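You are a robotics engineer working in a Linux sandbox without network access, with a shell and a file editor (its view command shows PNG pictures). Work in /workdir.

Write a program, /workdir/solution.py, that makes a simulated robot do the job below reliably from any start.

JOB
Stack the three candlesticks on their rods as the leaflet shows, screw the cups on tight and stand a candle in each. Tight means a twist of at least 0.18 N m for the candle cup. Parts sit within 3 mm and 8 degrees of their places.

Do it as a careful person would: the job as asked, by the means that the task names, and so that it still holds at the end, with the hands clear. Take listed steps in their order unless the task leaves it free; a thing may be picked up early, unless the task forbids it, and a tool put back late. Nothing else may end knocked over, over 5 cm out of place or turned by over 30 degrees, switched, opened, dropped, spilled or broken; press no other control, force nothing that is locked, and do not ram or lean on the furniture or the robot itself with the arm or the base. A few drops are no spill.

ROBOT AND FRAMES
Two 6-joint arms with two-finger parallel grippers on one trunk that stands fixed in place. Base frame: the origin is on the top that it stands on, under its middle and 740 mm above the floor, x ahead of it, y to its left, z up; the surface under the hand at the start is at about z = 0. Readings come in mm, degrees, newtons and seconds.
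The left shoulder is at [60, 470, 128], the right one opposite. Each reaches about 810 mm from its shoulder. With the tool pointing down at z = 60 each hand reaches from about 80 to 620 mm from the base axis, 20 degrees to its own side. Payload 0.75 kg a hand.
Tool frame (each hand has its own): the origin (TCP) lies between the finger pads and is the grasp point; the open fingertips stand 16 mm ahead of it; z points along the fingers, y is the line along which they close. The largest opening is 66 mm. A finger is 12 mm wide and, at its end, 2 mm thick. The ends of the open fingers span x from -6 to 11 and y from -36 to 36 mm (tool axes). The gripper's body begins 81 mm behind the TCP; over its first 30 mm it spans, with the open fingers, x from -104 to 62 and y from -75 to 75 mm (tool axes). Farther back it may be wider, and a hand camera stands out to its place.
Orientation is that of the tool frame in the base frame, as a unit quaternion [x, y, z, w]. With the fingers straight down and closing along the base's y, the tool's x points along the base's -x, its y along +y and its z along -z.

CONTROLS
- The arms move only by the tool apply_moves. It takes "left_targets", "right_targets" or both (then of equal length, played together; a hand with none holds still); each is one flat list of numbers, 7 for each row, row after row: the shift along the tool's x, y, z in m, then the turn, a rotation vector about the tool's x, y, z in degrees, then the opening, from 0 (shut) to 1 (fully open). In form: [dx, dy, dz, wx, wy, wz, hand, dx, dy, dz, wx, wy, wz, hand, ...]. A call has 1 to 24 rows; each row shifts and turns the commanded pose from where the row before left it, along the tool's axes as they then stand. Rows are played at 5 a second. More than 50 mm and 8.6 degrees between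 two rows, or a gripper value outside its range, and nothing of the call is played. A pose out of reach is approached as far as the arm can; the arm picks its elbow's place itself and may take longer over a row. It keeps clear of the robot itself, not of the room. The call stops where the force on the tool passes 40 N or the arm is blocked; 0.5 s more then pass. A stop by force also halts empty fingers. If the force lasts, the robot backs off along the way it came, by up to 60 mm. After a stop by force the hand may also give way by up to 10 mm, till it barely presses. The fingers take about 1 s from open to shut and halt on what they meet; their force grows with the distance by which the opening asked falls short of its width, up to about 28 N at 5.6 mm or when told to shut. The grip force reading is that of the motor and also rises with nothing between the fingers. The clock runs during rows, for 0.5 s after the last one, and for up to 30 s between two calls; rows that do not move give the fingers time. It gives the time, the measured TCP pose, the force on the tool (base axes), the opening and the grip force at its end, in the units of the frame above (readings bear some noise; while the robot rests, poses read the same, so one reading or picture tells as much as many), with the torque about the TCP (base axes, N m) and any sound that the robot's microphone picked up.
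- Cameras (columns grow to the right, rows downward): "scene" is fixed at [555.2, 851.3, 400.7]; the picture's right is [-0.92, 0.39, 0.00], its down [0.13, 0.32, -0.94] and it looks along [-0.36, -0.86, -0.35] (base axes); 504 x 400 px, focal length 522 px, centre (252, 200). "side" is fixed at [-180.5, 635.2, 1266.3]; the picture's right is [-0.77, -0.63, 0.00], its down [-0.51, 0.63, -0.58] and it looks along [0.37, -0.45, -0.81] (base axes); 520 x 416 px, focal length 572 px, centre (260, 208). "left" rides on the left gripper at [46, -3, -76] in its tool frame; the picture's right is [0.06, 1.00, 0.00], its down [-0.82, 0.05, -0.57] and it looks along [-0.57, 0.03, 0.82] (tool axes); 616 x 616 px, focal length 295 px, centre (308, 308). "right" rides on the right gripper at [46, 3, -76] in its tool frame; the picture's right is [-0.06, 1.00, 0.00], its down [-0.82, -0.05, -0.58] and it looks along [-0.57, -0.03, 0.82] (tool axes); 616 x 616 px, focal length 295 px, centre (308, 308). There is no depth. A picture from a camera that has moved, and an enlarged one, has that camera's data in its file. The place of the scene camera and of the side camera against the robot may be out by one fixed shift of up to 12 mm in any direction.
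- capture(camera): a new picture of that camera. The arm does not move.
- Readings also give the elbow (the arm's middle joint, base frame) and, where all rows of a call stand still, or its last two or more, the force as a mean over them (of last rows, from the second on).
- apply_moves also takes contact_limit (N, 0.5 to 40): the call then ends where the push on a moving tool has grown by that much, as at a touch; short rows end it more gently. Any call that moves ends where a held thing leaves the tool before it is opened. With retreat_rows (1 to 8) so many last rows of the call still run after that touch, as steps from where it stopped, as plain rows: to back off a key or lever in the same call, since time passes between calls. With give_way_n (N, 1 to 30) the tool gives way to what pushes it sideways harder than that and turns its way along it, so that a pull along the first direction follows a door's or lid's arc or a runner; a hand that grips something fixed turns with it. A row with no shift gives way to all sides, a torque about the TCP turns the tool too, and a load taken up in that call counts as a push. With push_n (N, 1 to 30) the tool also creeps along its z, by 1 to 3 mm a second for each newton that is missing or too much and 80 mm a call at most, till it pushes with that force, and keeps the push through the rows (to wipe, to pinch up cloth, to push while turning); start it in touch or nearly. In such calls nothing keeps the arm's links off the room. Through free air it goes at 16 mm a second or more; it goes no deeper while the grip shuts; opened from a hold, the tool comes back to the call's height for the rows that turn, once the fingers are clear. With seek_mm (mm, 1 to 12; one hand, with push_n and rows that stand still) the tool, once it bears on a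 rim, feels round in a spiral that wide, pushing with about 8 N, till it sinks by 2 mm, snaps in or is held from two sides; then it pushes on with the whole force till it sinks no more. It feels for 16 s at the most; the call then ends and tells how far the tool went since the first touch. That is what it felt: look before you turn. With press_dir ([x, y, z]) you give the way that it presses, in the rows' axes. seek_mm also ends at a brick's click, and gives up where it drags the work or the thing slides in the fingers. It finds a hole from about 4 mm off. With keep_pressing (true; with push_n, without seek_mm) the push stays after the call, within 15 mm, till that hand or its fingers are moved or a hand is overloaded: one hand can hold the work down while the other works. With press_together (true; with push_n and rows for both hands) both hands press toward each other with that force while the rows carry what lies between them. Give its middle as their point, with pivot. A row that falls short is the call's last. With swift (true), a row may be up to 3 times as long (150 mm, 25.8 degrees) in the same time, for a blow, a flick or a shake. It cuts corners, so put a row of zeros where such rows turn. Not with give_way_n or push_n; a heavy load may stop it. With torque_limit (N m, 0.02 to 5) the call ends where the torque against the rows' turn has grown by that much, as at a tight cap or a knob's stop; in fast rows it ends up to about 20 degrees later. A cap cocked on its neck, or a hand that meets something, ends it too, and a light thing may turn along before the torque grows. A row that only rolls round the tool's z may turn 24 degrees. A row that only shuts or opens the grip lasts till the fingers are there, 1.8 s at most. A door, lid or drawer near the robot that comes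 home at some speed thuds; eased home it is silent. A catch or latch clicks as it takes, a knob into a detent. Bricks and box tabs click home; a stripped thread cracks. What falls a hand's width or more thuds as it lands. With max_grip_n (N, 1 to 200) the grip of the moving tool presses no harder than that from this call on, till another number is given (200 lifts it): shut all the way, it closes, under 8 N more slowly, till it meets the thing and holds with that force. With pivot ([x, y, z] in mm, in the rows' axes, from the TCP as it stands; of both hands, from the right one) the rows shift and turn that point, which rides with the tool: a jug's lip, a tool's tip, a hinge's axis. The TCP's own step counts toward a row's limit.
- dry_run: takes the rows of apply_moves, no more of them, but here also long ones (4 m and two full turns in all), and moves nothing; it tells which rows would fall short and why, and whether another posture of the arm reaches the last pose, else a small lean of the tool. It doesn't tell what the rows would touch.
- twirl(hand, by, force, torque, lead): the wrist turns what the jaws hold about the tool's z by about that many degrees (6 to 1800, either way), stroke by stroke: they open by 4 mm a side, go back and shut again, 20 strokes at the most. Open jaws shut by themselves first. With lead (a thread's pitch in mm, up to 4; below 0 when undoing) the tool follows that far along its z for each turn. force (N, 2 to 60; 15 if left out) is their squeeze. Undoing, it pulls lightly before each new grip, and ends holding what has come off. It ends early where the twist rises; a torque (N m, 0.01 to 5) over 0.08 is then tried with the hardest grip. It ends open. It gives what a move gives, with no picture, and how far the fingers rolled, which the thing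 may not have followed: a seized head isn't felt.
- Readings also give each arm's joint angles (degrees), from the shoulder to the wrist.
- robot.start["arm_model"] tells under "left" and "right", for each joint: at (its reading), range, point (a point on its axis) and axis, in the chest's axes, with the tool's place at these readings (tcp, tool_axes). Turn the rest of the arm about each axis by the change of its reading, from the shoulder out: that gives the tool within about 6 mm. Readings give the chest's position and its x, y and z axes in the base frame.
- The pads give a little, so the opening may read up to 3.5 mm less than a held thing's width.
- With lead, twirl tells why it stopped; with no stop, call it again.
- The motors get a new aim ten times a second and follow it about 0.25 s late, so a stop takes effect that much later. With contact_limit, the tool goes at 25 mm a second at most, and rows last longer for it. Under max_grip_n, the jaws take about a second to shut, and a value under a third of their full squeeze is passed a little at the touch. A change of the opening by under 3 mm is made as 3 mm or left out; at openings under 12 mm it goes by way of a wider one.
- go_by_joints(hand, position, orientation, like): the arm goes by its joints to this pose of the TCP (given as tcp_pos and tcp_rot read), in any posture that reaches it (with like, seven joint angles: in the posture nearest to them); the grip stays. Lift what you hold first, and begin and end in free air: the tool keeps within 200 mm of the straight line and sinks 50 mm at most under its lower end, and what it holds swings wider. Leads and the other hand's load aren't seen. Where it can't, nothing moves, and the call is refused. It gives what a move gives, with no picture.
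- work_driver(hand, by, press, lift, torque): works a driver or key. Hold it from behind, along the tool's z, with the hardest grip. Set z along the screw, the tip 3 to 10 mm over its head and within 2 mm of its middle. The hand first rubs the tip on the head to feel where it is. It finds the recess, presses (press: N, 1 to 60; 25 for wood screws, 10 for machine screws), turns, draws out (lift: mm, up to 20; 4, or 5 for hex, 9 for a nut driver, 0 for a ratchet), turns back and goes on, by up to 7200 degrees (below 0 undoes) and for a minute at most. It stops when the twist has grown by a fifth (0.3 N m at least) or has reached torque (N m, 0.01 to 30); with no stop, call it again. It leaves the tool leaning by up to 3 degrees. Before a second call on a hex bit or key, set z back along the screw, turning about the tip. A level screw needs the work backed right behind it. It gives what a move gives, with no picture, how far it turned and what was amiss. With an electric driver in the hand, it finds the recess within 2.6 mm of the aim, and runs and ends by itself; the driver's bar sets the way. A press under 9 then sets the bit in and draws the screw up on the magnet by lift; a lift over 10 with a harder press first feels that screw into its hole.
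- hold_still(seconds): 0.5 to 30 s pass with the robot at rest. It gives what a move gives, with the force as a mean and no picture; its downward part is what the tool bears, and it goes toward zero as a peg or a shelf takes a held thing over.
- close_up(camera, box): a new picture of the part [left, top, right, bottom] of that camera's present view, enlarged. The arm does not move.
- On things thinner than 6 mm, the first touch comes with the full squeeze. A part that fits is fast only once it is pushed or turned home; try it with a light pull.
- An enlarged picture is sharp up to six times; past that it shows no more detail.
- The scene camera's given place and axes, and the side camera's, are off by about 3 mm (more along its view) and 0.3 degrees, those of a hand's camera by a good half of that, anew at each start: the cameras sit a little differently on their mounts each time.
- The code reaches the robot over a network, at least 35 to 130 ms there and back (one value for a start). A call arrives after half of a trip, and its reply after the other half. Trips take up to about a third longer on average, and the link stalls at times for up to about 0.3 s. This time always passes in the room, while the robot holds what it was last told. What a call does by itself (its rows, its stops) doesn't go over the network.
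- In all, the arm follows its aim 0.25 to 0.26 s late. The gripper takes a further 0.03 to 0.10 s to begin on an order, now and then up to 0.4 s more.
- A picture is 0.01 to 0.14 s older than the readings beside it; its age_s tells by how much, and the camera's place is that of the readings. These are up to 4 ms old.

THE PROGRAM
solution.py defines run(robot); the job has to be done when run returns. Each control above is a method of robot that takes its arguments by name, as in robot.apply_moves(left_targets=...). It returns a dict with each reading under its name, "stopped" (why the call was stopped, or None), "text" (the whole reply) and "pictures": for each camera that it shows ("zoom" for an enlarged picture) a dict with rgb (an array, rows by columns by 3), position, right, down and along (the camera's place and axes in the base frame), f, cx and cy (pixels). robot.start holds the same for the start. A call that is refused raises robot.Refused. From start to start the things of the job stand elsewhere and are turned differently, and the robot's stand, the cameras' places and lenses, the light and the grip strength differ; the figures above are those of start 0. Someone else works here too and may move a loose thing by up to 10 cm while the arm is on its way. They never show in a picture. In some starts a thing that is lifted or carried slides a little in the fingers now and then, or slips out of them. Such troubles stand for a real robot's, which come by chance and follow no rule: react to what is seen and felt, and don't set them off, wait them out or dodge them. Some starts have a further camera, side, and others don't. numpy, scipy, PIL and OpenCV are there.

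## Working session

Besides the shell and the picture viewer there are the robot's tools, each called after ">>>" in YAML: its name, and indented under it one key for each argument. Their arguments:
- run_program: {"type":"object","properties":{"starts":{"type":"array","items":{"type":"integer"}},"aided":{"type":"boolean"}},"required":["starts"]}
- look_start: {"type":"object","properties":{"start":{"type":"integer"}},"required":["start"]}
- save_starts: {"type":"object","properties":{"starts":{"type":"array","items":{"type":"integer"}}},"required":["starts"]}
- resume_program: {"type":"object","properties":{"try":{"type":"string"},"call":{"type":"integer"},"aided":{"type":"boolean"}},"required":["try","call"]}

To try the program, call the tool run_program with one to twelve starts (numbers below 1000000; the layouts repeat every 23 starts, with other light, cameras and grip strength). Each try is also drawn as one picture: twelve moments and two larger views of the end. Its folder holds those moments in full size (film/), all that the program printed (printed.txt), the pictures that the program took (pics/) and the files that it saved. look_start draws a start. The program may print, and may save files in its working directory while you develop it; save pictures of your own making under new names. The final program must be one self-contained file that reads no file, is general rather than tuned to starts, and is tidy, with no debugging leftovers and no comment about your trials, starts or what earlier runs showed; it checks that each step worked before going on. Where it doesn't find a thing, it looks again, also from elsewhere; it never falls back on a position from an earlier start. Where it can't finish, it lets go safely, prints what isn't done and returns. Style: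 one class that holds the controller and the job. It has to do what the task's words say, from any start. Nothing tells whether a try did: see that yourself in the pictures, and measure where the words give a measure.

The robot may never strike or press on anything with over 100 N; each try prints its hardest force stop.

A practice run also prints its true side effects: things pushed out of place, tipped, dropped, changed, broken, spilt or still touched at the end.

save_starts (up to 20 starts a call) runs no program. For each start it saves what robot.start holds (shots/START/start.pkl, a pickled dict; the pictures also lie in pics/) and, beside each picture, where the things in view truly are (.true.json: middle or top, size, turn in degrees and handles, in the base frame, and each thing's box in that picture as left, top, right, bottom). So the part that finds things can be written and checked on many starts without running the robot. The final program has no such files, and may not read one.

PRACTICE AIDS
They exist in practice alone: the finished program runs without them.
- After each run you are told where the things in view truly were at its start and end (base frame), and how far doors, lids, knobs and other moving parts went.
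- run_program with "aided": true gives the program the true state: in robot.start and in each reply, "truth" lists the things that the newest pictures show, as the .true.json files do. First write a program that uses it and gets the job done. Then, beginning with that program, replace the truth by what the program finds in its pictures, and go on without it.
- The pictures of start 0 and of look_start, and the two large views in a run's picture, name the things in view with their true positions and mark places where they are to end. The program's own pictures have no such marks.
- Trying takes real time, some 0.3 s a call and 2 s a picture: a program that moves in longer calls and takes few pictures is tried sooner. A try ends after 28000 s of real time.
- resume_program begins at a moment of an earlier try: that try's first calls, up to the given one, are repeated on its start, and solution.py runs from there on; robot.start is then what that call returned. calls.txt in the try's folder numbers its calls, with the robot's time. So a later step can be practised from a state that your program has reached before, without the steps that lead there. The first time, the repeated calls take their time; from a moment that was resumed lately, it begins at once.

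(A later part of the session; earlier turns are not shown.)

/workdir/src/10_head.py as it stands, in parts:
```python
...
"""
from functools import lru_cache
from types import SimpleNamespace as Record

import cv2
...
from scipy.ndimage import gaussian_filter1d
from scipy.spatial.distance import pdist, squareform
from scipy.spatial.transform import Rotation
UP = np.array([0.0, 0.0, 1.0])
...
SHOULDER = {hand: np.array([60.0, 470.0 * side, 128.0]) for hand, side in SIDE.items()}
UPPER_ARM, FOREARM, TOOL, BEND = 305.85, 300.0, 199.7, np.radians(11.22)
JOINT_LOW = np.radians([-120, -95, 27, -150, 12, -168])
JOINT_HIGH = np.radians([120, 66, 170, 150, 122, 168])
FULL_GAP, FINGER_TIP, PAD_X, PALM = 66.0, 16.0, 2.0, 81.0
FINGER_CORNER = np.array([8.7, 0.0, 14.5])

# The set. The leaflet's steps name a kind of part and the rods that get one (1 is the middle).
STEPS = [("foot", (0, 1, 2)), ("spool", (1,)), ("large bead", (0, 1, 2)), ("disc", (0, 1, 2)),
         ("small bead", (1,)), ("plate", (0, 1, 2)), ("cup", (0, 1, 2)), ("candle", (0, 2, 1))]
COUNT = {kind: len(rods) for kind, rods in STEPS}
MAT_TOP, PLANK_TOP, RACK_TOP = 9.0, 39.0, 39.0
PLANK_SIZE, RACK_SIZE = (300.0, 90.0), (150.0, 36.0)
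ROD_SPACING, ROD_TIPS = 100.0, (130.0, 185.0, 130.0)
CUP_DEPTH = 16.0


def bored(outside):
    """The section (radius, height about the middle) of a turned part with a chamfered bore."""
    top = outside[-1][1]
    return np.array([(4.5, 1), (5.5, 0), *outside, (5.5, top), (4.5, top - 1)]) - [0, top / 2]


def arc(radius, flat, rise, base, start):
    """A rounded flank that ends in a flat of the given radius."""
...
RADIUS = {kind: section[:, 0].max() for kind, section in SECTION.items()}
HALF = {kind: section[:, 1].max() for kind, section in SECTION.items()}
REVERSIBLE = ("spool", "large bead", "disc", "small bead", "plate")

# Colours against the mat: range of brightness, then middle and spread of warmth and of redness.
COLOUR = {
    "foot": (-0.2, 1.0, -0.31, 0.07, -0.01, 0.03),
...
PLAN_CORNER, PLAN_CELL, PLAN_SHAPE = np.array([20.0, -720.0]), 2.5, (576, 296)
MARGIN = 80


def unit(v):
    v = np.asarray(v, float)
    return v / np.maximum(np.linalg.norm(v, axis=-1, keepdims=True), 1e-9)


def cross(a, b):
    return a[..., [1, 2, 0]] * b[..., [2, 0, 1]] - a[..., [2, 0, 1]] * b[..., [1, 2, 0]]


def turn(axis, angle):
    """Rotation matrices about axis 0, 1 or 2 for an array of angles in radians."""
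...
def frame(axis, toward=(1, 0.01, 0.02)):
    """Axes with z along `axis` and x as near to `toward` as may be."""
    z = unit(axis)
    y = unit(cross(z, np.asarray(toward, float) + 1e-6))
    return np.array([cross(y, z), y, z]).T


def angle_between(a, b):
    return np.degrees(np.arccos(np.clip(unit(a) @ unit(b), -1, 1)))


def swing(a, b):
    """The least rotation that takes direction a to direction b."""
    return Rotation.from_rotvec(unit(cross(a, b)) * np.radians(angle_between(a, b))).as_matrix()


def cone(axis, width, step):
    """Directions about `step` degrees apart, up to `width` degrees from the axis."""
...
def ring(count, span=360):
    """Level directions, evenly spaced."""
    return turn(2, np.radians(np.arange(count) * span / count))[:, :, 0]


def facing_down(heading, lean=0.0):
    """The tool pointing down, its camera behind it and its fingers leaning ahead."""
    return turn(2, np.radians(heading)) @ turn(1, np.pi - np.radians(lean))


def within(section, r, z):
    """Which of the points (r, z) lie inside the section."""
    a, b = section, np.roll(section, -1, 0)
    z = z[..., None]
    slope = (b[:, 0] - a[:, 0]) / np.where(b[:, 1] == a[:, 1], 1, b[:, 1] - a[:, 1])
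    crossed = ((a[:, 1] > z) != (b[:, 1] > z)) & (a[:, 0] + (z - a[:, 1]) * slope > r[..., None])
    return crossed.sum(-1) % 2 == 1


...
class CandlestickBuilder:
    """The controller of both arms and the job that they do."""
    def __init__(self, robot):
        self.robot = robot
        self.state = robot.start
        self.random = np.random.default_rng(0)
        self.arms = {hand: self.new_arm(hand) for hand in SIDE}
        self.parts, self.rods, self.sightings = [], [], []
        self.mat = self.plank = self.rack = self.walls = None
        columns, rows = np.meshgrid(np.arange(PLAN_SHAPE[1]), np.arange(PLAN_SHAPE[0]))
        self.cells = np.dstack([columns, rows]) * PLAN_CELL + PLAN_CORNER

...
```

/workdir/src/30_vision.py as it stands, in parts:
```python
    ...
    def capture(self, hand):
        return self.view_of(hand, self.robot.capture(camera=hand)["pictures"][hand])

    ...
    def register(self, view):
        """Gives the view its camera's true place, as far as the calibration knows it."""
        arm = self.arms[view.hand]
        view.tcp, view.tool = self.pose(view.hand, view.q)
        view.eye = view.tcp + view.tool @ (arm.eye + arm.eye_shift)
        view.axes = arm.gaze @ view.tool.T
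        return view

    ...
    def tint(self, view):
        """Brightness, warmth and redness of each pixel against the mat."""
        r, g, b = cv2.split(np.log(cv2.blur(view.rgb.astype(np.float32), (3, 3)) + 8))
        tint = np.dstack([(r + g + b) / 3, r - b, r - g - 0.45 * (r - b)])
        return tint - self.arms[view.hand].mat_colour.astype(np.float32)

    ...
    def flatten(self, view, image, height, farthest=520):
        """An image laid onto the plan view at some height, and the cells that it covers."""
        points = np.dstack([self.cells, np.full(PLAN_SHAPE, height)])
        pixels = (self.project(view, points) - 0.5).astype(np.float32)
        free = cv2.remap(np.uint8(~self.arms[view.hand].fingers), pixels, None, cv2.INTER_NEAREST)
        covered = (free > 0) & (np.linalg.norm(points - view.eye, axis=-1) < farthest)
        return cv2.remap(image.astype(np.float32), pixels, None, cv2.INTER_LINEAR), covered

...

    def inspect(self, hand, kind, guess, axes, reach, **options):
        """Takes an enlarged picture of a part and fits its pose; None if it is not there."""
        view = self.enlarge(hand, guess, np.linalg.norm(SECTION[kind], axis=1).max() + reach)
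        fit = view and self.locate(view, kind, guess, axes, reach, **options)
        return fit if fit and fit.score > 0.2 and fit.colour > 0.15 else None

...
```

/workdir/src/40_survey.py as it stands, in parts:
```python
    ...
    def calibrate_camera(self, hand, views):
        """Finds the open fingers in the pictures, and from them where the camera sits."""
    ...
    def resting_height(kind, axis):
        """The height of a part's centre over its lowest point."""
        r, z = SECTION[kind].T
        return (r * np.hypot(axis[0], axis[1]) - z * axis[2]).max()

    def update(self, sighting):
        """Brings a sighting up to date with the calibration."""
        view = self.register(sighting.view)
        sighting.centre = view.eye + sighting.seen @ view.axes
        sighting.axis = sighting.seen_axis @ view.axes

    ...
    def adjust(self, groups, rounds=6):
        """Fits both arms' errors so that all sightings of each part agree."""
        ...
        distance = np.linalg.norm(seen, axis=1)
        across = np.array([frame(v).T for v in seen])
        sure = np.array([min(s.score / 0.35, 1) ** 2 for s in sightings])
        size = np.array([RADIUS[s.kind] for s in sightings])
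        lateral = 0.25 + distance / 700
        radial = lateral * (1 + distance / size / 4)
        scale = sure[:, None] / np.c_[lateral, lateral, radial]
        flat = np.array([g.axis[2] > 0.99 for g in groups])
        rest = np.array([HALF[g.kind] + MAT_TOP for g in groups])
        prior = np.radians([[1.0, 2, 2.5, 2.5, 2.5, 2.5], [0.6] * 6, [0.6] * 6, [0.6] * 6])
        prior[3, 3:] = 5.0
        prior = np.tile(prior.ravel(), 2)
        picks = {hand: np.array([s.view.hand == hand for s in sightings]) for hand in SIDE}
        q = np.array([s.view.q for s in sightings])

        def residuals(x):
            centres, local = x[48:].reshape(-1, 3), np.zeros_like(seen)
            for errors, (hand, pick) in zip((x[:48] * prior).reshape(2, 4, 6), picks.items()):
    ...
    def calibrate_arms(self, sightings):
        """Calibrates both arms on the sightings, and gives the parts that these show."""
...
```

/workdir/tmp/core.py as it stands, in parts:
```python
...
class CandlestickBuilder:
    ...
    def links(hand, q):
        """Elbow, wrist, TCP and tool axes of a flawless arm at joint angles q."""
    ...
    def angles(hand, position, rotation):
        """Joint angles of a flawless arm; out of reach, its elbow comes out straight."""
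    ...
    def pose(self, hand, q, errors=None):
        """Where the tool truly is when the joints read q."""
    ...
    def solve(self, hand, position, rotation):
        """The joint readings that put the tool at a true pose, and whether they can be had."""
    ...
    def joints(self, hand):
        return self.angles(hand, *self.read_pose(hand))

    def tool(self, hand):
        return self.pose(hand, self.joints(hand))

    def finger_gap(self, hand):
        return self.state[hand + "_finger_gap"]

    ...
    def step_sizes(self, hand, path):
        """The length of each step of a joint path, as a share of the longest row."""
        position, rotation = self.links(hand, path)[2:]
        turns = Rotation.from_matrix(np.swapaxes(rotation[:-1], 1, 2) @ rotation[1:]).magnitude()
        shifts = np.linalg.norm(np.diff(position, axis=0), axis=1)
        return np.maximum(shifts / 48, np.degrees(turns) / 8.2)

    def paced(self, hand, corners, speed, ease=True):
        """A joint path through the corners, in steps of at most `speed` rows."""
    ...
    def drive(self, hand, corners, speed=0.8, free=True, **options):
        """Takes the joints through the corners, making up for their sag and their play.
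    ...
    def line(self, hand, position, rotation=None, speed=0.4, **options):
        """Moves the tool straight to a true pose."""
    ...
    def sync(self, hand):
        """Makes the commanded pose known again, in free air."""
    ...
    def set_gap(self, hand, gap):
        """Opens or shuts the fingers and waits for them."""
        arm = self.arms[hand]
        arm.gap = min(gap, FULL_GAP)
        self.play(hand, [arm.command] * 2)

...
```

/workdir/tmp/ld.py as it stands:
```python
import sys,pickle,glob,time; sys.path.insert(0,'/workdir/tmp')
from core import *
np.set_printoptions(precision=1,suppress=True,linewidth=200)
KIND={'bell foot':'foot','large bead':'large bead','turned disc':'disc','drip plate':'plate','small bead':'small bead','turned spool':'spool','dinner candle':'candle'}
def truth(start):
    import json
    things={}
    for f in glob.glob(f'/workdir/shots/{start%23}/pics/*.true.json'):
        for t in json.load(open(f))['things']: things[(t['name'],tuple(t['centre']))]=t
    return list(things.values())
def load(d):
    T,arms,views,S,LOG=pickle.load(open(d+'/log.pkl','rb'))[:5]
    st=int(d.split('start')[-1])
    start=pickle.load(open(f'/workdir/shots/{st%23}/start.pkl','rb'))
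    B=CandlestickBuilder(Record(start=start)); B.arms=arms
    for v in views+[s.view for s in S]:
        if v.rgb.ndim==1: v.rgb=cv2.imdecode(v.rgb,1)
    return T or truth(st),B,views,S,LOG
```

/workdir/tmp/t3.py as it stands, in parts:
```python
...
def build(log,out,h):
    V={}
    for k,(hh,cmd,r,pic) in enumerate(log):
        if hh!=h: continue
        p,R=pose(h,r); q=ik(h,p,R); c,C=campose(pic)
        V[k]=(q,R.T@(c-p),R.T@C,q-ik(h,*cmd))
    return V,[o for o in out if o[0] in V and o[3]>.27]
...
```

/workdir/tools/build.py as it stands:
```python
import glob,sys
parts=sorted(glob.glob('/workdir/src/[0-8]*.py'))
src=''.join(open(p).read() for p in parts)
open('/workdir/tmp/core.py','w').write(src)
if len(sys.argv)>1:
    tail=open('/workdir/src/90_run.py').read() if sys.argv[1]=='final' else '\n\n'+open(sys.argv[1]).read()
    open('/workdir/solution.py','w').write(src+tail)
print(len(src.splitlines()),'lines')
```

View /workdir/tmp/m.png

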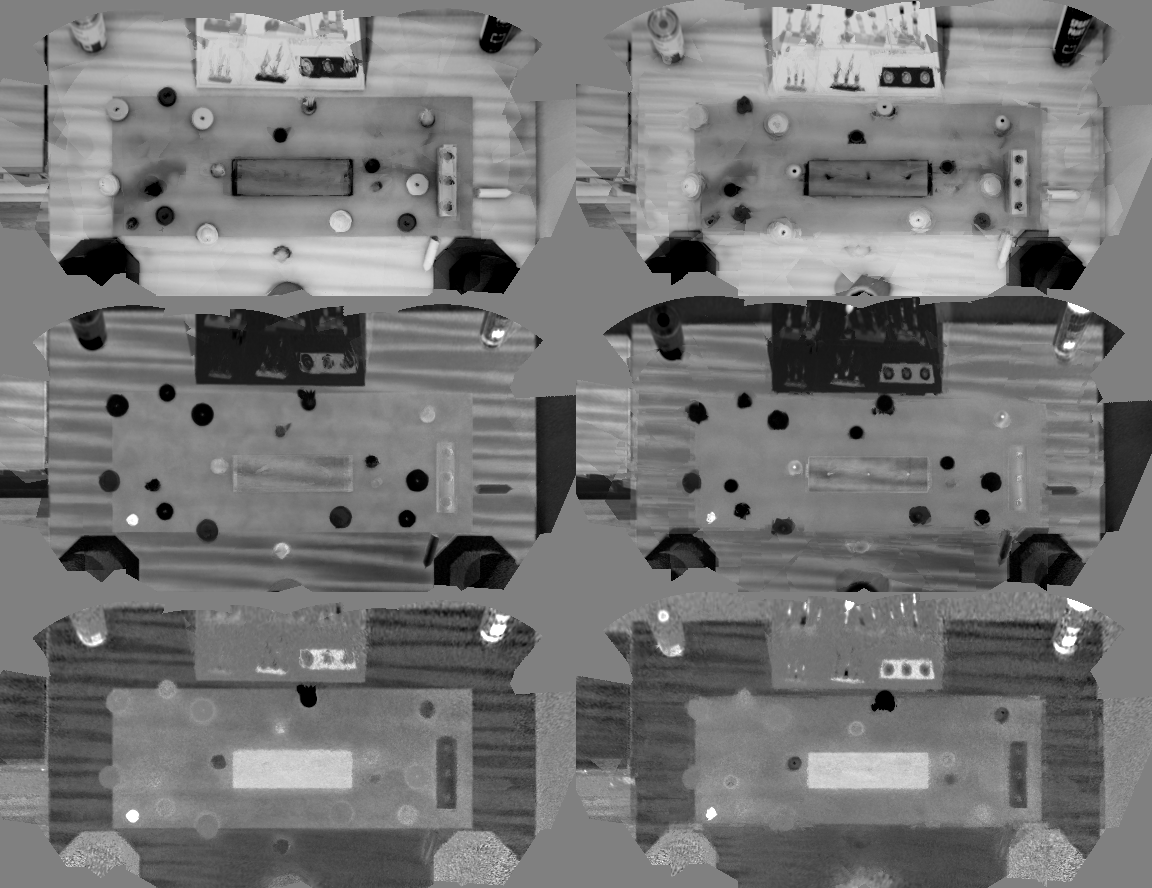

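```bash
cd /workdir; python3 - <<'E'
import re
s=open('src/10_head.py').read()
s=s.replace('''FINGER_CORNER = np.array([8.7, 0.0, 14.5])
''','''FINGER_CORNER = np.array([8.7, 0.0, 14.5])

# The hand as balls (x, y, z, radius) in tool axes; a finger's y counts from its pad.
FINGER = np.array([(-2.7, 1.5, 14, 1.5), (7.2, 1.5, 14, 1.5), (-4, 4, 0, 4), (8, 4, 0, 4),
                   (-10, 7, -20, 7), (12, 7, -20, 7), (-18, 11, -42, 11), (0, 11, -42, 11),
                   (18, 11, -42, 11), (-15, 12, -65, 12), (15, 12, -65, 12)])
BODY = np.array([(x, y, -95, 14) for x in (-12, 12) for y in (-62, -38, -13, 13, 38, 62)]
                + [(x, y, -101, 14) for x in (-45, -73, -102) for y in (-10, 10)]
                + [(x, y, z, 11) for x, z in ((55, -74), (63, -88)) for y in (-14, 14)]
                + [(-92, 0, -125, 24), (-50, 0, -125, 24), (42, 0, -108, 22), (0, 0, -130, 42),
                   (0, 0, -165, 42), (0, 0, -200, 44)])

# Places to look from, as x, y, z, heading and lean of the left hand; the right one mirrors them.
PARKING = (260, 470, 290, 0, 0)
LOOKOUTS = [(180, 270, 300, 0, 0), (290, 250, 300, 0, 8), (400, 230, 300, 0, 14),
            (400, 400, 280, 10, 10), (260, 420, 260, -10, 0), (300, 300, 270, -90, 5),
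            (300, 120, 270, -70, 15), (250, 100, 270, -10, 0), (380, 120, 270, -30, 10),
            (360, 200, 260, 100, 5), (330, 220, 270, -150, 0), (330, 470, 260, 60, 0)]
''')
s=s.replace('''         ("small bead", (1,)), ("plate", (0, 1, 2)), ("cup", (0, 1, 2)), ("candle", (0, 2, 1))]
COUNT = {kind: len(rods) for kind, rods in STEPS}
MAT_TOP, PLANK_TOP, RACK_TOP = 9.0, 39.0, 39.0
PLANK_SIZE, RACK_SIZE = (300.0, 90.0), (150.0, 36.0)
''','''         ("small bead", (1,)), ("plate", (0, 1, 2)), ("cup", (0, 1, 2)), ("candle", (0, 1, 2))]
COUNT = {kind: len(rods) for kind, rods in STEPS}
MAT_TOP, PLANK_TOP, RACK_TOP, LEAFLET_TOP = 9.0, 39.0, 41.0, 270.0
MAT_SIZE, PLANK_SIZE, RACK_SIZE, LEAFLET_WIDTH = (900, 350), (300, 90), (175, 40), 420
LEAFLET_SLOPE = np.tan(np.radians(30))
''')
s=s.replace('''
# Colours against''','''
# Where the pads touch a part: along its axis from its middle, and along the fingers from the TCP.
GRIP = {"foot": (-6.8, 13.5), "spool": (12, 9), "large bead": (0, 6), "disc": (0.5, 12.5),
        "small bead": (0, 9), "plate": (0.5, 13.5), "cup": (7, 6), "candle": (16, 8)}
# The angles between the fingers and a part's axis with which it may be held.
TILTS = (0, 10, 20, 30, 40, 50, 60, 90, -15, -40, -50, -90)
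HOVER = 50.0

# Colours against''')
s=s.replace('''def within(section''','''def prism(centre, top, radius=0.0, size=(0, 0), yaw=0.0, slope=0.0):
    """An obstacle that stands on the table: a rounded box, which may lean along its second side."""
    return np.array([centre[0], centre[1], top, radius, size[0] / 2, size[1] / 2, yaw, slope])


def distances(points, prisms):
    """From each of the points to each of the prisms; below zero inside."""
    x, y, top, radius, half_length, half_width, yaw, slope = np.float32(prisms).reshape(-1, 8).T
    px, py, pz = np.moveaxis(np.float32(points)[..., None], -2, 0)
    u = abs((px - x) * np.cos(yaw) + (py - y) * np.sin(yaw)) - half_length
    v = abs((py - y) * np.cos(yaw) - (px - x) * np.sin(yaw) - slope * pz) - half_width

    def corner(a, b):
        return np.hypot(np.maximum(a, 0), np.maximum(b, 0)) + np.minimum(np.maximum(a, b), 0)

    return corner(corner(u, v) - radius, pz - top)


def within(section''')
s=s.replace('''        self.mat = self.plank = self.rack = self.walls = None
''','''        self.mat = self.plank = prism((350, 0), 0.0)
        self.fixtures = [prism((350, 0), max(ROD_TIPS), size=(600, 1200))]
''')
s=s.replace("self.parts, self.rods, self.sightings = [], [], []","self.parts, self.rods, self.groups = [], [], []")
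open('src/10_head.py','w').write(s)

s=open('src/40_survey.py').read()
s=s.replace('''        rest = np.array([HALF[g.kind] + MAT_TOP for g in groups])
''','''        rest = np.array([self.expected_height(g) for g in groups])
''')
s=s.replace('''    def update(self, sighting):''','''    def expected_height(self, thing):
        """The height at which the centre of an upright thing should be."""
        if thing.kind == "rod":
            return min(ROD_TIPS, key=lambda tip: abs(tip - thing.centre[2]))
        return HALF[thing.kind] + (self.floor(thing.centre) if self.rods else MAT_TOP)

    def update(self, sighting):''')
open('src/40_survey.py','w').write(s)
E
cat > src/45_map.py <<'E'

    # ---- The map of the table ------------------------------------------------------------

    def mosaic(self, views, height):
        """Brightness, warmth and redness in plan view, as most of the views see them."""
        flats = [self.flatten(self.register(v), self.tint(v), height) for v in views]
        stack = np.sort([np.where(seen[..., None], tint, np.inf) for tint, seen in flats], 0)
        count = sum(1 * seen for _, seen in flats)[..., None]
        median = np.take_along_axis(stack, np.minimum(count // 2, len(views) - 1)[None], 0)[0]
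        return np.moveaxis(np.where(count > 0, median, np.nan), -1, 0)

    @staticmethod
    def rectangle(likeness, size, top, span=90):
        """The prism of that size that stands out best in a plan view, and by how much."""
        likeness = np.nan_to_num(np.clip(likeness, -1, 1)).astype(np.float32)
        inner = np.round(np.array(size) / PLAN_CELL).astype(int)
        outer = inner + 10

        def best_at(yaw):
            warp = cv2.getRotationMatrix2D((PLAN_SHAPE[1] / 2, PLAN_SHAPE[0] / 2), yaw, 1)
            warp[:, 2] += 320 - np.array(PLAN_SHAPE[::-1]) / 2
            turned = cv2.warpAffine(likeness, warp, (640, 640))
            inside, whole = (cv2.boxFilter(turned, -1, box, normalize=False) for box in (inner, outer))
            contrast = inside / inner.prod() - (whole - inside) / (outer.prod() - inner.prod())
            _, score, _, cell = cv2.minMaxLoc(contrast)
            cell = cv2.invertAffineTransform(warp) @ np.append(cell - (1 - inner % 2) / 2, 1)
            return score / 2, yaw, cell * PLAN_CELL + PLAN_CORNER

        rough = max(map(best_at, np.arange(-span, span, 3.0) - 90), key=lambda fit: fit[0])[1]
        score, yaw, centre = max(map(best_at, rough + np.arange(-2, 2.1, 0.4)), key=lambda fit: fit[0])
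        return prism(centre, top, size=size, yaw=np.radians(yaw)), score

    def map_plank(self, views):
        """Finds the plank, and from it about where the rods are."""
        _, warm, red = self.mosaic(views, PLANK_TOP)
        likeness = np.minimum((red - 0.028) / 0.015, (warm + 0.15) / 0.03)
        plank, score = self.rectangle(likeness, PLANK_SIZE, PLANK_TOP)
        if score < 0.4:
            return False
        along = turn(2, plank[6])[:, 0]
        if not self.rods:
            self.rods = [Record(stack=[], top=PLANK_TOP) for _ in ROD_TIPS]
        elif along @ (self.rods[2].tip - self.rods[0].tip) < 0:
            along = -along
        for i, rod in enumerate(self.rods):
            rod.tip = np.append(plank[:2], ROD_TIPS[i]) + along * (i - 1) * ROD_SPACING
        self.plank = plank
        return True

    def map_table(self, views):
        """Finds the mat, the rack, the leaflet and whatever else stands behind the mat."""
        bright, warm, red = self.mosaic(views, MAT_TOP / 2)
        brown = np.minimum((red + 0.022) / 0.012, (warm + 0.17) / 0.03)
        self.mat = self.rectangle(brown, MAT_SIZE, MAT_TOP, 30)[0]
        away = turn(2, self.mat[6])[:2, 1]
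        behind = (self.cells - self.mat[:2]) @ away - MAT_SIZE[1] / 2
        paper = np.where((behind > -30) & (behind < 130), (-0.2 - warm) / 0.04, 0)
        paper = cv2.morphologyEx(np.nan_to_num(paper), cv2.MORPH_CLOSE, np.ones((1, 17)))
        foot = self.rectangle(paper, (LEAFLET_WIDTH, 60), 0, 30)[0]
        leaflet = prism(foot[:2] + turn(2, foot[6])[:2, 1] * 120, LEAFLET_TOP, 0,
                        (LEAFLET_WIDTH, 300), foot[6], LEAFLET_SLOPE)
        odd = (behind > 50) & ((warm < -0.22) | (bright < -0.3) | (red > 0.04))
        odd = cv2.morphologyEx(np.uint8(odd), cv2.MORPH_OPEN, np.ones((11, 11)))[::8, ::8] > 0
        others = [prism(cell, 220, 18) for cell in self.cells[::8, ::8][odd]
                  if distances(np.append(cell, 0), leaflet)[0] > 40]
        bright, warm, red = self.mosaic(views, RACK_TOP)
        pale = np.minimum.reduce([(-0.02 - red) / 0.012, (bright - 0.08) / 0.08, (warm + 0.1) / 0.03])
        rack = self.rectangle(pale, RACK_SIZE, RACK_TOP)[0]
        bases = [prism(shoulder, top, radius) for shoulder in SHOULDER.values()
                 for top, radius in ((22, 105), (85, 68), (165, 55))]
        self.fixtures = [leaflet, rack, *others, *bases, prism((0, 0), 50, 60), prism((0, 0), 900, 32)]

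    def floor(self, point):
        """The height of the mat or the table under a point."""
        return MAT_TOP if distances(point * [1, 1, 0], self.mat)[0] < 0 else 0.0

    def bulk(self, part):
        """A loose part as an obstacle."""
        top = part.centre[2] + self.resting_height(part.kind, -part.axis)
        lean = np.hypot(*part.axis[:2])
        length = max(2 * HALF[part.kind] * lean - RADIUS[part.kind], 0)
        return prism(part.centre, top + 6 * (part.kind == "candle") * part.axis[2], RADIUS[part.kind],
                     (length, 0), np.arctan2(part.axis[1], part.axis[0]))

    def obstacles(self, *spared):
        """All that stands on the table, but for the spared parts and rods."""
        prisms = [*self.fixtures, self.plank]
        prisms += [self.bulk(part) for part in self.parts if not any(part is s for s in spared)]
        for rod in self.rods:
            if any(rod is s for s in spared):
                continue
            prisms.append(prism(rod.tip, rod.tip[2], 4))
            prisms += [self.bulk(Record(kind=part.kind, centre=self.on_axis(rod, part.height), axis=UP))
                       for part in rod.stack]
        return np.array(prisms)

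    @staticmethod
    def on_axis(rod, height):
        return np.append(rod.tip[:2], height)

    def plausible(self, part):
        """Whether a part that was seen rests on something, and is none that is already known."""
        lowest = part.centre[2] - self.resting_height(part.kind, part.axis)
        below = distances(part.centre * [1, 1, 0], [self.plank, self.fixtures[1]]).min() < 10
        return (-9 < lowest < (PLANK_TOP if below else MAT_TOP) + 9
                and distances(part.centre, self.obstacles()).min() > 3)
E
cat > src/50_plan.py <<'E'

    # ---- Keeping clear of things ---------------------------------------------------------

    @staticmethod
    def finger_balls(gap):
        right = FINGER + [0, gap / 2, 0, 0]
        return np.vstack([right, right * [1, -1, 1, 1]])

    @staticmethod
    def load_balls(load):
        radius, half = RADIUS[load.kind], HALF[load.kind]
        size = min(radius, half)
        offsets = np.vstack([ring(6) * (radius - size), np.linspace(-UP, UP, 5) * (half - size)])
        return np.c_[load.centre + offsets @ frame(load.axis).T, np.full(len(offsets), size)]

    def clearance(self, hand, q, gap, prisms, load=None):
        """For each posture, how far the arm keeps from the prisms, and how far from the ground."""
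        balls = np.vstack([self.finger_balls(gap), BODY, *([self.load_balls(load)] if load else [])])
        position, rotation = self.pose(hand, q)
        elbow = self.links(hand, q)[0][:, None]
        wrist = (position - rotation[..., 2] * TOOL)[:, None]
        points = np.hstack([position[:, None] + balls[:, :3] @ np.swapaxes(rotation, 1, 2),
                            wrist + (elbow - wrist) * np.array([[0.15], [0.3], [0.5], [0.7]])])
        radii = np.r_[balls[:, 3], [36] * 4]
        near = prisms[distances(position, prisms).min(0) < 330]
        free = (distances(points, near).min(-1, initial=99) - radii).min(1)
        ground = np.minimum(distances(points, self.mat)[..., 0], points[..., 2]) - radii
        return free, (ground - 4 * (radii > 10)).min(1)

    def raised(self, hand, q, rise):
        """A posture with the wrist higher up, drawn in as far as its reach needs."""
        _, wrist, _, rotation = self.links(hand, q)
        offset = wrist + UP * rise - SHOULDER[hand]
        farthest = np.sqrt(max(max(585, np.linalg.norm(wrist - SHOULDER[hand])) ** 2 - offset[2] ** 2, 1))
        offset[:2] *= min(1, farthest / np.hypot(*offset[:2]))
        q = self.angles(hand, SHOULDER[hand] + offset + rotation[:, 2] * TOOL, rotation)
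        return np.clip(q, JOINT_LOW, JOINT_HIGH)

    def route(self, hand, goal):
        """The corners of a short joint path to a posture that keeps clear of everything."""
        arm, start, prisms = self.arms[hand], self.joints(hand), self.obstacles()
        best, rises = None, (0, 40, 90, 150, 230)
        for up, down in sorted(product(rises, rises), key=sum):
            corners = [start, self.raised(hand, start, up), self.raised(hand, goal, down), goal]
            path = np.vstack([start, self.paced(hand, corners, 0.45, ease=False)])
            gap = self.finger_gap(hand)
            free = np.minimum(*self.clearance(hand, path, gap, prisms, arm.load))
            run = np.r_[0, np.cumsum(self.step_sizes(hand, path))] * 12
            need = np.minimum(np.minimum(free[0] + run, free[-1] + run[-1] - run), 32) - 2
            lack = (need - free).max()
            if best is None or lack < best[0] - 1:
                best = lack, corners[1:]
            if lack <= 0:
                break
        return best[1]

    def travel(self, hand, goal):
        """Takes a hand to a posture, with the other one out of its way."""
        for other, arm in self.arms.items():
            if other != hand and not arm.parked:
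                self.park(other)
        self.go(hand, goal)

    def go(self, hand, goal):
        for _ in range(3):
            if not self.drive(hand, self.route(hand, goal)):
                return
            self.recover(hand)
        raise Setback(f"the {hand} arm is blocked")

    def recover(self, hand):
        """After a stop: notes a lost load, rises a little and makes the command known again."""
        arm = self.arms[hand]
        load = arm.load
        self.set_gap(hand, arm.gap)
        self.line(hand, self.tool(hand)[0] + UP * 20, free=False)
        self.sync(hand)
        if load and not self.holds(hand, load.kind):
            arm.load = None
            raise Setback(f"a {load.kind} slipped out of the {hand} hand")

    def lookout(self, hand, x, y, z, heading, lean):
        side = SIDE[hand]
        return self.solve(hand, np.array([x, y * side, z], float), facing_down(heading * side, lean))[0]

    def park(self, hand):
        self.go(hand, self.lookout(hand, *PARKING))
        self.arms[hand].parked = True

    # ---- Choosing how to hold things -----------------------------------------------------

    @staticmethod
    def hold(kind, tilt):
        """A part's pose in the tool's axes, when held at that tilt."""
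        height, reach = GRIP[kind]
        axis = facing_down(0, tilt)[2]
        return Record(kind=kind, axis=axis, centre=np.array([PAD_X, 0, reach]) - axis * height)

    @staticmethod
    def opening(kind):
        return min(2 * RADIUS[kind] + 22, FULL_GAP)

    @staticmethod
    def way_out(rotation):
        """The steepest direction in which open fingers can leave a part."""
        return unit(UP - rotation[..., 1] * rotation[..., 2:, 1])

    @staticmethod
    def carrying(load, centre, axis, like):
        """The tool pose, turned least from `like`, that puts a load at a pose."""
        rotation = swing(like @ load.axis, axis) @ like
        return centre - rotation @ load.centre, rotation

    def ways(self, hand, load, centre, axis, rise, prisms):
        """The ways round in which a hand can bring a load to a pose from above, best first."""
        rotation = frame(axis) @ turn(2, np.radians(np.arange(0, 360, 7.5))) @ frame(load.axis).T
        position = centre - rotation @ load.centre
        above = position + self.way_out(rotation) * rise
        q, usable = self.solve(hand, np.stack([position, above]), np.stack([rotation, rotation]))
        kept = np.nonzero(usable.all(0) & (rotation[:, 2, 2] < -0.3))[0]
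        if not len(kept):
            return []
        q, gap = q[:, kept], self.opening(load.kind)
        free, ground = (values.reshape(2, -1).min(0)
                        for values in self.clearance(hand, q.reshape(-1, 6), gap, prisms))
        spare = np.minimum(q - JOINT_LOW, JOINT_HIGH - q).min((0, 2))
        cost = (40 * np.exp(-free / 6) + 4 * np.exp(-free / 25) + 3 * np.exp(-ground)
                + 3 * np.exp(-spare / 0.1) + q[0, :, 3] ** 2 + 0.25 * q[0, :, 5] ** 2
                + 3 * rotation[kept, 2, 1] ** 2)
        return [Record(hand=hand, position=position[kept[i]], rotation=rotation[kept[i]],
                       q=q[0, i], above=q[1, i], cost=cost[i])
                for i in np.argsort(cost) if cost[i] < 120]

    def costs(self, kind, centre, axis, rise, prisms, tilts=TILTS):
        """The cost of holding a part at a pose, for each hand and tilt that can."""
        options = {(hand, tilt): self.ways(hand, self.hold(kind, tilt), centre, axis, rise, prisms)
                   for hand in SIDE for tilt in tilts}
        return {key: ways[0].cost for key, ways in options.items() if ways}

    def seat(self, kind, rod):
        """A part's centre on a rod: where it comes to rest, and where it is about to go on."""
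        rest = rod.top + HALF[kind] - CUP_DEPTH * (kind == "candle")
        entry = max(rod.top, rod.tip[2]) + HALF[kind]
        return self.on_axis(rod, rest), self.on_axis(rod, entry)

    def fitting_ways(self, hand, load, rod):
        """The ways round in which a hand can put a load on a rod."""
        rest, entry = self.seat(load.kind, rod)
        lowest = self.on_axis(rod, max(rest[2], self.lowest_release(load, rod)))
        return self.ways(hand, load, lowest, UP, entry[2] - lowest[2] + 16, self.obstacles(rod))

    @staticmethod
    def lowest_release(load, rod):
        """The height of a load's centre at which the rod's tip nears the palm."""
        return rod.tip[2] - (PALM - 7 + load.centre[2]) / max(-load.axis[2], 0.5)

    def fitting_costs(self, kind, rod):
        """The cost of putting a part on a rod, for each hand and tilt that can."""
        tilts = {"cup": (0,), "candle": (0, 10, 20, 30, 40, 50, 60)}.get(kind, (0, 10, 20, 30))
        options = {(hand, tilt): self.fitting_ways(hand, self.hold(kind, tilt), rod)
                   for hand in SIDE for tilt in tilts}
        return {(hand, tilt): ways[0].cost + ((tilt - 17) / 14) ** 2
                for (hand, tilt), ways in options.items() if ways}

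    def picking_costs(self, part):
        return self.costs(part.kind, part.centre, part.axis, HOVER, self.obstacles(part))

    @staticmethod
    def cheapest(first, second):
        """The least cost of one hold that does for two poses, and that hold."""
        return min(((first[key] + second[key], key) for key in first if key in second),
                   default=(1000, None))

    def free_spots(self, part, prisms):
        """Roomy, level places where both hands come, or that lie toward them."""
        cells = self.cells[::4, ::4].reshape(-1, 2)
        cells = np.c_[cells, np.zeros(len(cells))][(abs(cells - [300, 0]) < [200, 400]).all(1)]
        room = distances(cells + UP * MAT_TOP, prisms).min(1)
        edge = abs(distances(cells + UP * MAT_TOP, self.mat + [0, 0, 900, 0, 0, 0, 0, 0])[:, 0])
        reach = np.max([np.linalg.norm(cells - shoulder, axis=1) for shoulder in SHOULDER.values()], 0)
        size = max(RADIUS[part.kind], HALF[part.kind] * (part.axis[2] < 0.7))
        worth = np.minimum(room, 85) - np.maximum(reach - 570, 0) / 4
        left, spots = (room > size + 16) & (edge > size + 6), []
        while left.any() and len(spots) < 10:
            spots.append(cells[np.where(left, worth, -999).argmax()])
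            left &= np.linalg.norm(cells - spots[-1], axis=1) > 55
        return [spot + UP * self.floor(spot) for spot in spots]

    def relay(self, part, picking, fitting):
        """Where and how best to set a part down on its way: cost, hold, centre and axis."""
        kind, prisms, options = part.kind, self.obstacles(part), []
        spots = self.free_spots(part, prisms)
        for axes in ([UP], ring(8)):
            for spot, axis in product(spots, axes):
                centre = spot + UP * self.resting_height(kind, axis)
                there = self.costs(kind, centre, axis, HOVER, prisms)
                cost, key = self.cheapest(picking, there)
                slanted = [c + 20 for (_, tilt), c in there.items() if 35 < abs(tilt) < 55]
                onward = min([self.cheapest(there, fitting)[0], *(slanted if axis[2] < 0.5 else [])])
                options.append((cost + onward, key, centre, axis))
            if options and (part.axis[2] > 0.7 or min(option[0] for option in options) < 60):
                break
        return min(options, key=lambda option: option[0], default=(1000, None, None, None))

    def next_move(self, kind, rods):
        """The part to take and its rod, by the pairing that is easiest as a whole."""
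        parts = [part for part in self.parts if part.kind == kind]
        picking = [self.picking_costs(part) for part in parts]
        fitting = [self.fitting_costs(kind, rod) for rod in rods]
        table = np.array([[min(self.cheapest(a, b)[0], 25 + min(a.values(), default=200)) + 30 * part.misses
                           for b in fitting] for a, part in zip(picking, parts)])
        i, j = min(zip(*linear_sum_assignment(table)), key=lambda pair: table[pair])
        return parts[i], rods[j], picking[i], fitting[j]
E
cat > src/55_find.py <<'E'

    # ---- Finding things ------------------------------------------------------------------

    def vantages(self, point, height, hands=SIDE):
        """Postures that show a point from close by, each next one from a new side."""
        options = []
        for hand, tilt in product(hands, (0, 20, 35)):
            load = self.hold("disc", tilt)
            ways = self.ways(hand, load, point + UP * height, UP, 0, self.obstacles())
            options += [way for way in ways if way.cost < 9]
        chosen = []
        for way in options:
            way.eye = way.position + way.rotation @ self.arms[way.hand].eye
        while options and len(chosen) < 3:
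            chosen.append(min(options, key=lambda way: way.cost + sum(
                20 * np.exp(-np.linalg.norm(way.eye - other.eye) / 35) for other in chosen)))
        return chosen

    def sight_rod(self, hand, rod, reach):
        return self.inspect(hand, "rod", rod.tip, [UP], reach, upright=True, scales=(1,))

    def measure_rods(self):
        """Sights the rods' tips from several sides, and calibrates the arms on them too."""
        groups = [Record(kind="rod", centre=rod.tip, axis=UP, sightings=[]) for rod in self.rods]
        for hand, (rod, group) in product(SIDE, zip(self.rods, groups)):
            for way in self.vantages(rod.tip, 45, [hand]):
                self.travel(hand, way.q)
                group.sightings += filter(None, [self.sight_rod(hand, rod, 9)])
        groups = [group for group in groups if len(group.sightings) > 1]
        self.adjust(self.groups + groups)
        for rod, group in product(self.rods, groups):
            if np.linalg.norm(group.centre - rod.tip) < 20:
                rod.tip = group.centre

    def adopt(self, sighting):
        """Takes a part that was seen into the list of loose parts."""
        part = Record(kind=sighting.kind, misses=0)
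        self.note(part, sighting)
        self.parts.append(part)
        return part

    @staticmethod
    def note(part, sighting):
        """Takes over a part's pose, as upright or as lying level if it nearly is."""
        part.centre, part.axis = sighting.centre, sighting.axis
        if part.axis[2] > np.cos(np.radians(4)):
            part.axis = UP
        elif abs(part.axis[2]) < np.sin(np.radians(3)):
            part.axis = unit(part.axis * [1, 1, 0])

    def forget(self, part):
        self.parts = [other for other in self.parts if other is not part]

    def missing(self, kind):
        known = self.parts + [part for rod in self.rods for part in rod.stack]
        return COUNT[kind] - sum(part.kind == kind for part in known)

    def survey(self):
        """Looks the table over, calibrates the arms and finds the parts and the rods."""
        views, sightings = [], []
        for hand in SIDE:
            self.sync(hand)
            self.park(hand)
        for hand in SIDE:
            first = []
            for lookout in LOOKOUTS[-1::-3]:
                self.travel(hand, self.lookout(hand, *lookout))
                first.append(self.capture(hand))
            self.calibrate_camera(hand, first)
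            for lookout in LOOKOUTS:
                self.travel(hand, self.lookout(hand, *lookout))
                views.append(self.capture(hand))
                sightings += self.spot(views[-1], COUNT)
        groups = self.calibrate_arms(sightings)
        self.map_table(views)
        if not self.map_plank(views):
            raise Setback("the plank was not found")
        for group in groups:
            if group.support > 0.25 and self.missing(group.kind) > 0 and self.plausible(group):
                self.groups.append(group)
                self.adopt(group)
        self.measure_rods()
        for part, group in zip(self.parts, self.groups):
            self.note(part, group)
        for group in groups:
            if self.missing(group.kind) > 0 and self.plausible(group):
                self.search([group.kind], group.centre, everywhere=False)
        self.search([kind for kind in COUNT if self.missing(kind) > 0])

    def search(self, kinds, near=None, everywhere=True):
        """Looks for missing parts, first near a point and then from all the lookouts."""
        postures = [(way.hand, way.q) for height in (120, 190) if near is not None
                    for way in self.vantages(near * [1, 1, 0], height)[:2 + everywhere]]
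        for hand, lookout in product(SIDE, LOOKOUTS * everywhere):
            shifted = lookout + self.random.uniform(-1, 1, 5) * [25, 25, 0, 25, 0] - [0, 0, 25, 0, 0]
            goal = self.lookout(hand, *shifted)
            while self.clearance(hand, goal[None], FULL_GAP, self.obstacles())[0][0] < 25:
                goal = self.raised(hand, goal, 30)
            postures.append((hand, goal))
        for hand, goal in postures:
            kinds = [kind for kind in kinds if self.missing(kind) > 0]
            if not kinds:
                return
            self.travel(hand, goal)
            if self.arms[hand].gap < FULL_GAP:
                self.set_gap(hand, FULL_GAP)
            prisms = self.obstacles()
            unknown = self.spot(self.capture(hand), kinds, lambda p: distances(p, prisms).min() > 0)
            for fit in unknown:
                if fit.score > 0.28 and self.missing(fit.kind) > 0 and self.plausible(fit):
                    self.adopt(fit)
E
cat > src/60_handle.py <<'E'

    # ---- Picking up and setting down -----------------------------------------------------

    def holds(self, hand, kind):
        return -8 < self.finger_gap(hand) - 2 * RADIUS[kind] < 4

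    def settle(self, hand, position, rotation, tolerance, tries=4):
        """Moves to a pose in free air, and corrects what is left over."""
        for _ in range(tries):
            if self.line(hand, position, rotation):
                self.recover(hand)
                raise Setback(f"the {hand} hand met something")
            miss = (self.tool(hand)[0] - position) * [1, 1, 0.6]
            if np.linalg.norm(miss) < tolerance:
                break

    def withdraw(self, hand, rise):
        """Lifts the hand straight off what is between its fingers."""
        position, rotation = self.tool(hand)
        if self.line(hand, position + self.way_out(rotation) * rise, rotation):
            self.recover(hand)

    def look_again(self, hand, part):
        """Measures a loose part anew; it is forgotten if it is gone."""
        axes = np.vstack([part.axis, self.postures(part.kind)])
        fit = (self.inspect(hand, part.kind, part.centre, cone(part.axis, 9, 7), 10, least=0.3)
               or self.inspect(hand, part.kind, part.centre, axes, 22, least=0.26))
        if not fit:
            self.forget(part)
            self.search([part.kind], part.centre)
            raise Setback(f"a {part.kind} was not where it had been")
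        if part.kind in REVERSIBLE and fit.axis[2] < 0.3 and fit.axis @ part.axis < 0:
            fit.axis = -fit.axis
        self.note(part, fit)

    def pick(self, hand, part, tilt):
        """Takes a loose part up."""
        load, kind = self.hold(part.kind, tilt), part.kind
        for _ in range(3):
            ways = self.ways(hand, load, part.centre, part.axis, HOVER, self.obstacles(part))
            if not ways:
                raise Setback(f"the {hand} hand cannot come at a {kind}")
            self.arms[hand].gap = self.opening(kind)
            self.travel(hand, ways[0].above)
            centre, axis = part.centre, part.axis
            self.look_again(hand, part)
            if np.linalg.norm(part.centre - centre) < 7 and angle_between(part.axis, axis) < 8:
                break
        position, rotation = self.carrying(load, part.centre, part.axis, ways[0].rotation)
        out = self.way_out(rotation)
        self.settle(hand, position + out * 20, rotation, 1.5, 2)
        self.settle(hand, position + out * 5, rotation, 9)
        self.line(hand, position, rotation, free=False)
        self.set_gap(hand, 0)
        if not self.holds(hand, kind):
            self.set_gap(hand, self.opening(kind))
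            self.withdraw(hand, HOVER)
            self.look_again(hand, part)
            raise Setback(f"the fingers missed a {kind}")
        position, rotation = self.tool(hand)
        load.centre = (part.centre - position) @ rotation * [1, 0, 1]
        self.arms[hand].load = load
        self.forget(part)
        self.withdraw(hand, HOVER)
        self.measure_load(hand)

    def measure_load(self, hand):
        """Looks at how the load sits in the fingers."""
        load = self.arms[hand].load
        position, rotation = self.tool(hand)
        centre, axis = position + rotation @ load.centre, rotation @ load.axis
        axes = [rotation @ turn(1, np.radians(lean)) @ load.axis for lean in range(-24, 25, 6)]
        fit = self.inspect(hand, load.kind, centre, axes, 7, scales=(0.96, 1, 1.04))
        if fit:
            load.centre = (fit.centre - fit.view.tcp) @ fit.view.tool
            load.axis = fit.axis @ fit.view.tool * np.sign(fit.axis @ axis)
        elif not self.holds(hand, load.kind):
            self.arms[hand].load = None
            raise Setback(f"a {load.kind} slipped out of the {hand} hand")

    def let_go(self, hand):
        arm = self.arms[hand]
        self.set_gap(hand, self.opening(arm.load.kind))
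        arm.load = None

    def set_down(self, hand, centre, axis):
        """Puts the load down on a free spot."""
        load = self.arms[hand].load
        ways = self.ways(hand, load, centre, axis, HOVER / 2, self.obstacles())
        if not ways:
            raise Setback(f"the {hand} hand cannot set a {load.kind} down")
        self.travel(hand, ways[0].above)
        self.measure_load(hand)
        position, rotation = self.carrying(load, centre, axis, ways[0].rotation)
        self.settle(hand, position + UP * 7, rotation, 1.5, 2)
        self.line(hand, position - UP, rotation, 0.15, free=False)
        self.let_go(hand)
        part = self.adopt(Record(kind=load.kind, centre=centre, axis=axis))
        self.withdraw(hand, HOVER)
        return part

    # ---- Putting parts on the rods -------------------------------------------------------

    def shows(self, hand, points):
        """Which points, given in tool axes, the camera sees past the load and the fingers."""
        arm, load = self.arms[hand], self.arms[hand].load
        sight = arm.eye + (points[:, None] - arm.eye) * np.linspace(0.1, 1, 40)[:, None]
        along = (sight - load.centre) @ load.axis
        aside = np.linalg.norm(cross(sight - load.centre, load.axis), axis=-1)
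        behind = (abs(along) < HALF[load.kind] + 1) & (aside < RADIUS[load.kind] + 6)
        balls = self.finger_balls(2 * RADIUS[load.kind])
        apart = np.linalg.norm(sight[:, :, None] - balls[:, :3], axis=-1) - balls[:, 3]
        return ~behind.any(1) & (apart.min((1, 2)) > 7)

    def peek(self, hand, rod, like):
        """A posture near the way onto a rod from which the camera sees the rod's top."""
        load = self.arms[hand].load
        entry = self.seat(load.kind, rod)[1]
        position, rotation = self.carrying(load, entry, UP, like)
        offsets = np.array(list(product(range(-60, 41, 10), range(-50, 51, 10), range(12, 61, 8))))
        offsets = offsets @ frame(UP, -rotation[:, 0] + rotation[:, 2]).T
        q, usable = self.solve(hand, position + offsets, rotation)
        points = (entry - UP * HALF[load.kind] - position - offsets) @ rotation
        sight = unit((points - self.arms[hand].eye) @ rotation.T)
        cost = np.linalg.norm(offsets, axis=1) + 50 * np.hypot(*sight.T[:2]) / -sight[:, 2]
        options = np.nonzero(usable & self.shows(hand, points))[0]
        if not len(options):
            return self.solve(hand, position + UP * 14, rotation)[0]
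        options = options[np.argsort(cost[options])][:60]
        free = self.clearance(hand, q[options], 2 * RADIUS[load.kind], self.obstacles(), load)[0]
        return q[options[np.argmin(cost[options] + 10 * np.maximum(11 - free, 0))]]

    def find_top(self, hand, rod):
        """Where the top of a rod, or of the cup on it, is seen to be."""
        if rod.top > rod.tip[2]:
            centre = self.on_axis(rod, rod.top - HALF["cup"])
            fit = self.inspect(hand, "cup", centre, [UP], 6, upright=True)
            return fit and fit.centre + UP * HALF["cup"]
        fit = self.sight_rod(hand, rod, 6)
        if not fit:
            return None
        ray = fit.centre - fit.view.eye
        return fit.view.eye + ray * (rod.tip[2] - fit.view.eye[2]) / ray[2]

    def load_centre(self, hand):
        position, rotation = self.tool(hand)
        return position + rotation @ self.arms[hand].load.centre

    def lower(self, hand, start, depth, rotation):
        """Lowers the load from a centre by steps, till it is held up; gives how far it went."""
        load, sunk = self.arms[hand].load, 0.0
        while sunk < depth:
            sunk = min(sunk + (5 if sunk < 12 else 15), depth)
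            position = start - UP * sunk - rotation @ load.centre
            stopped = self.line(hand, position, rotation, 0.15, free=False)
            if stopped or self.load_centre(hand)[2] > start[2] - sunk + 4.5:
                break
        return start[2] - self.load_centre(hand)[2]

    def line_up(self, hand, rod):
        """Brings the load just over a rod or its cup; gives the centre at entry and the tool's axes."""
        load = self.arms[hand].load
        ways = self.fitting_ways(hand, load, rod)
        if not ways:
            raise Setback(f"the {hand} hand cannot bring a {load.kind} to its rod")
        self.travel(hand, self.peek(hand, rod, ways[0].rotation))
        self.measure_load(hand)
        top = self.find_top(hand, rod)
        if top is None:
            raise Setback("a rod was not where it had been")
        rod.tip = np.append(top[:2], rod.tip[2])
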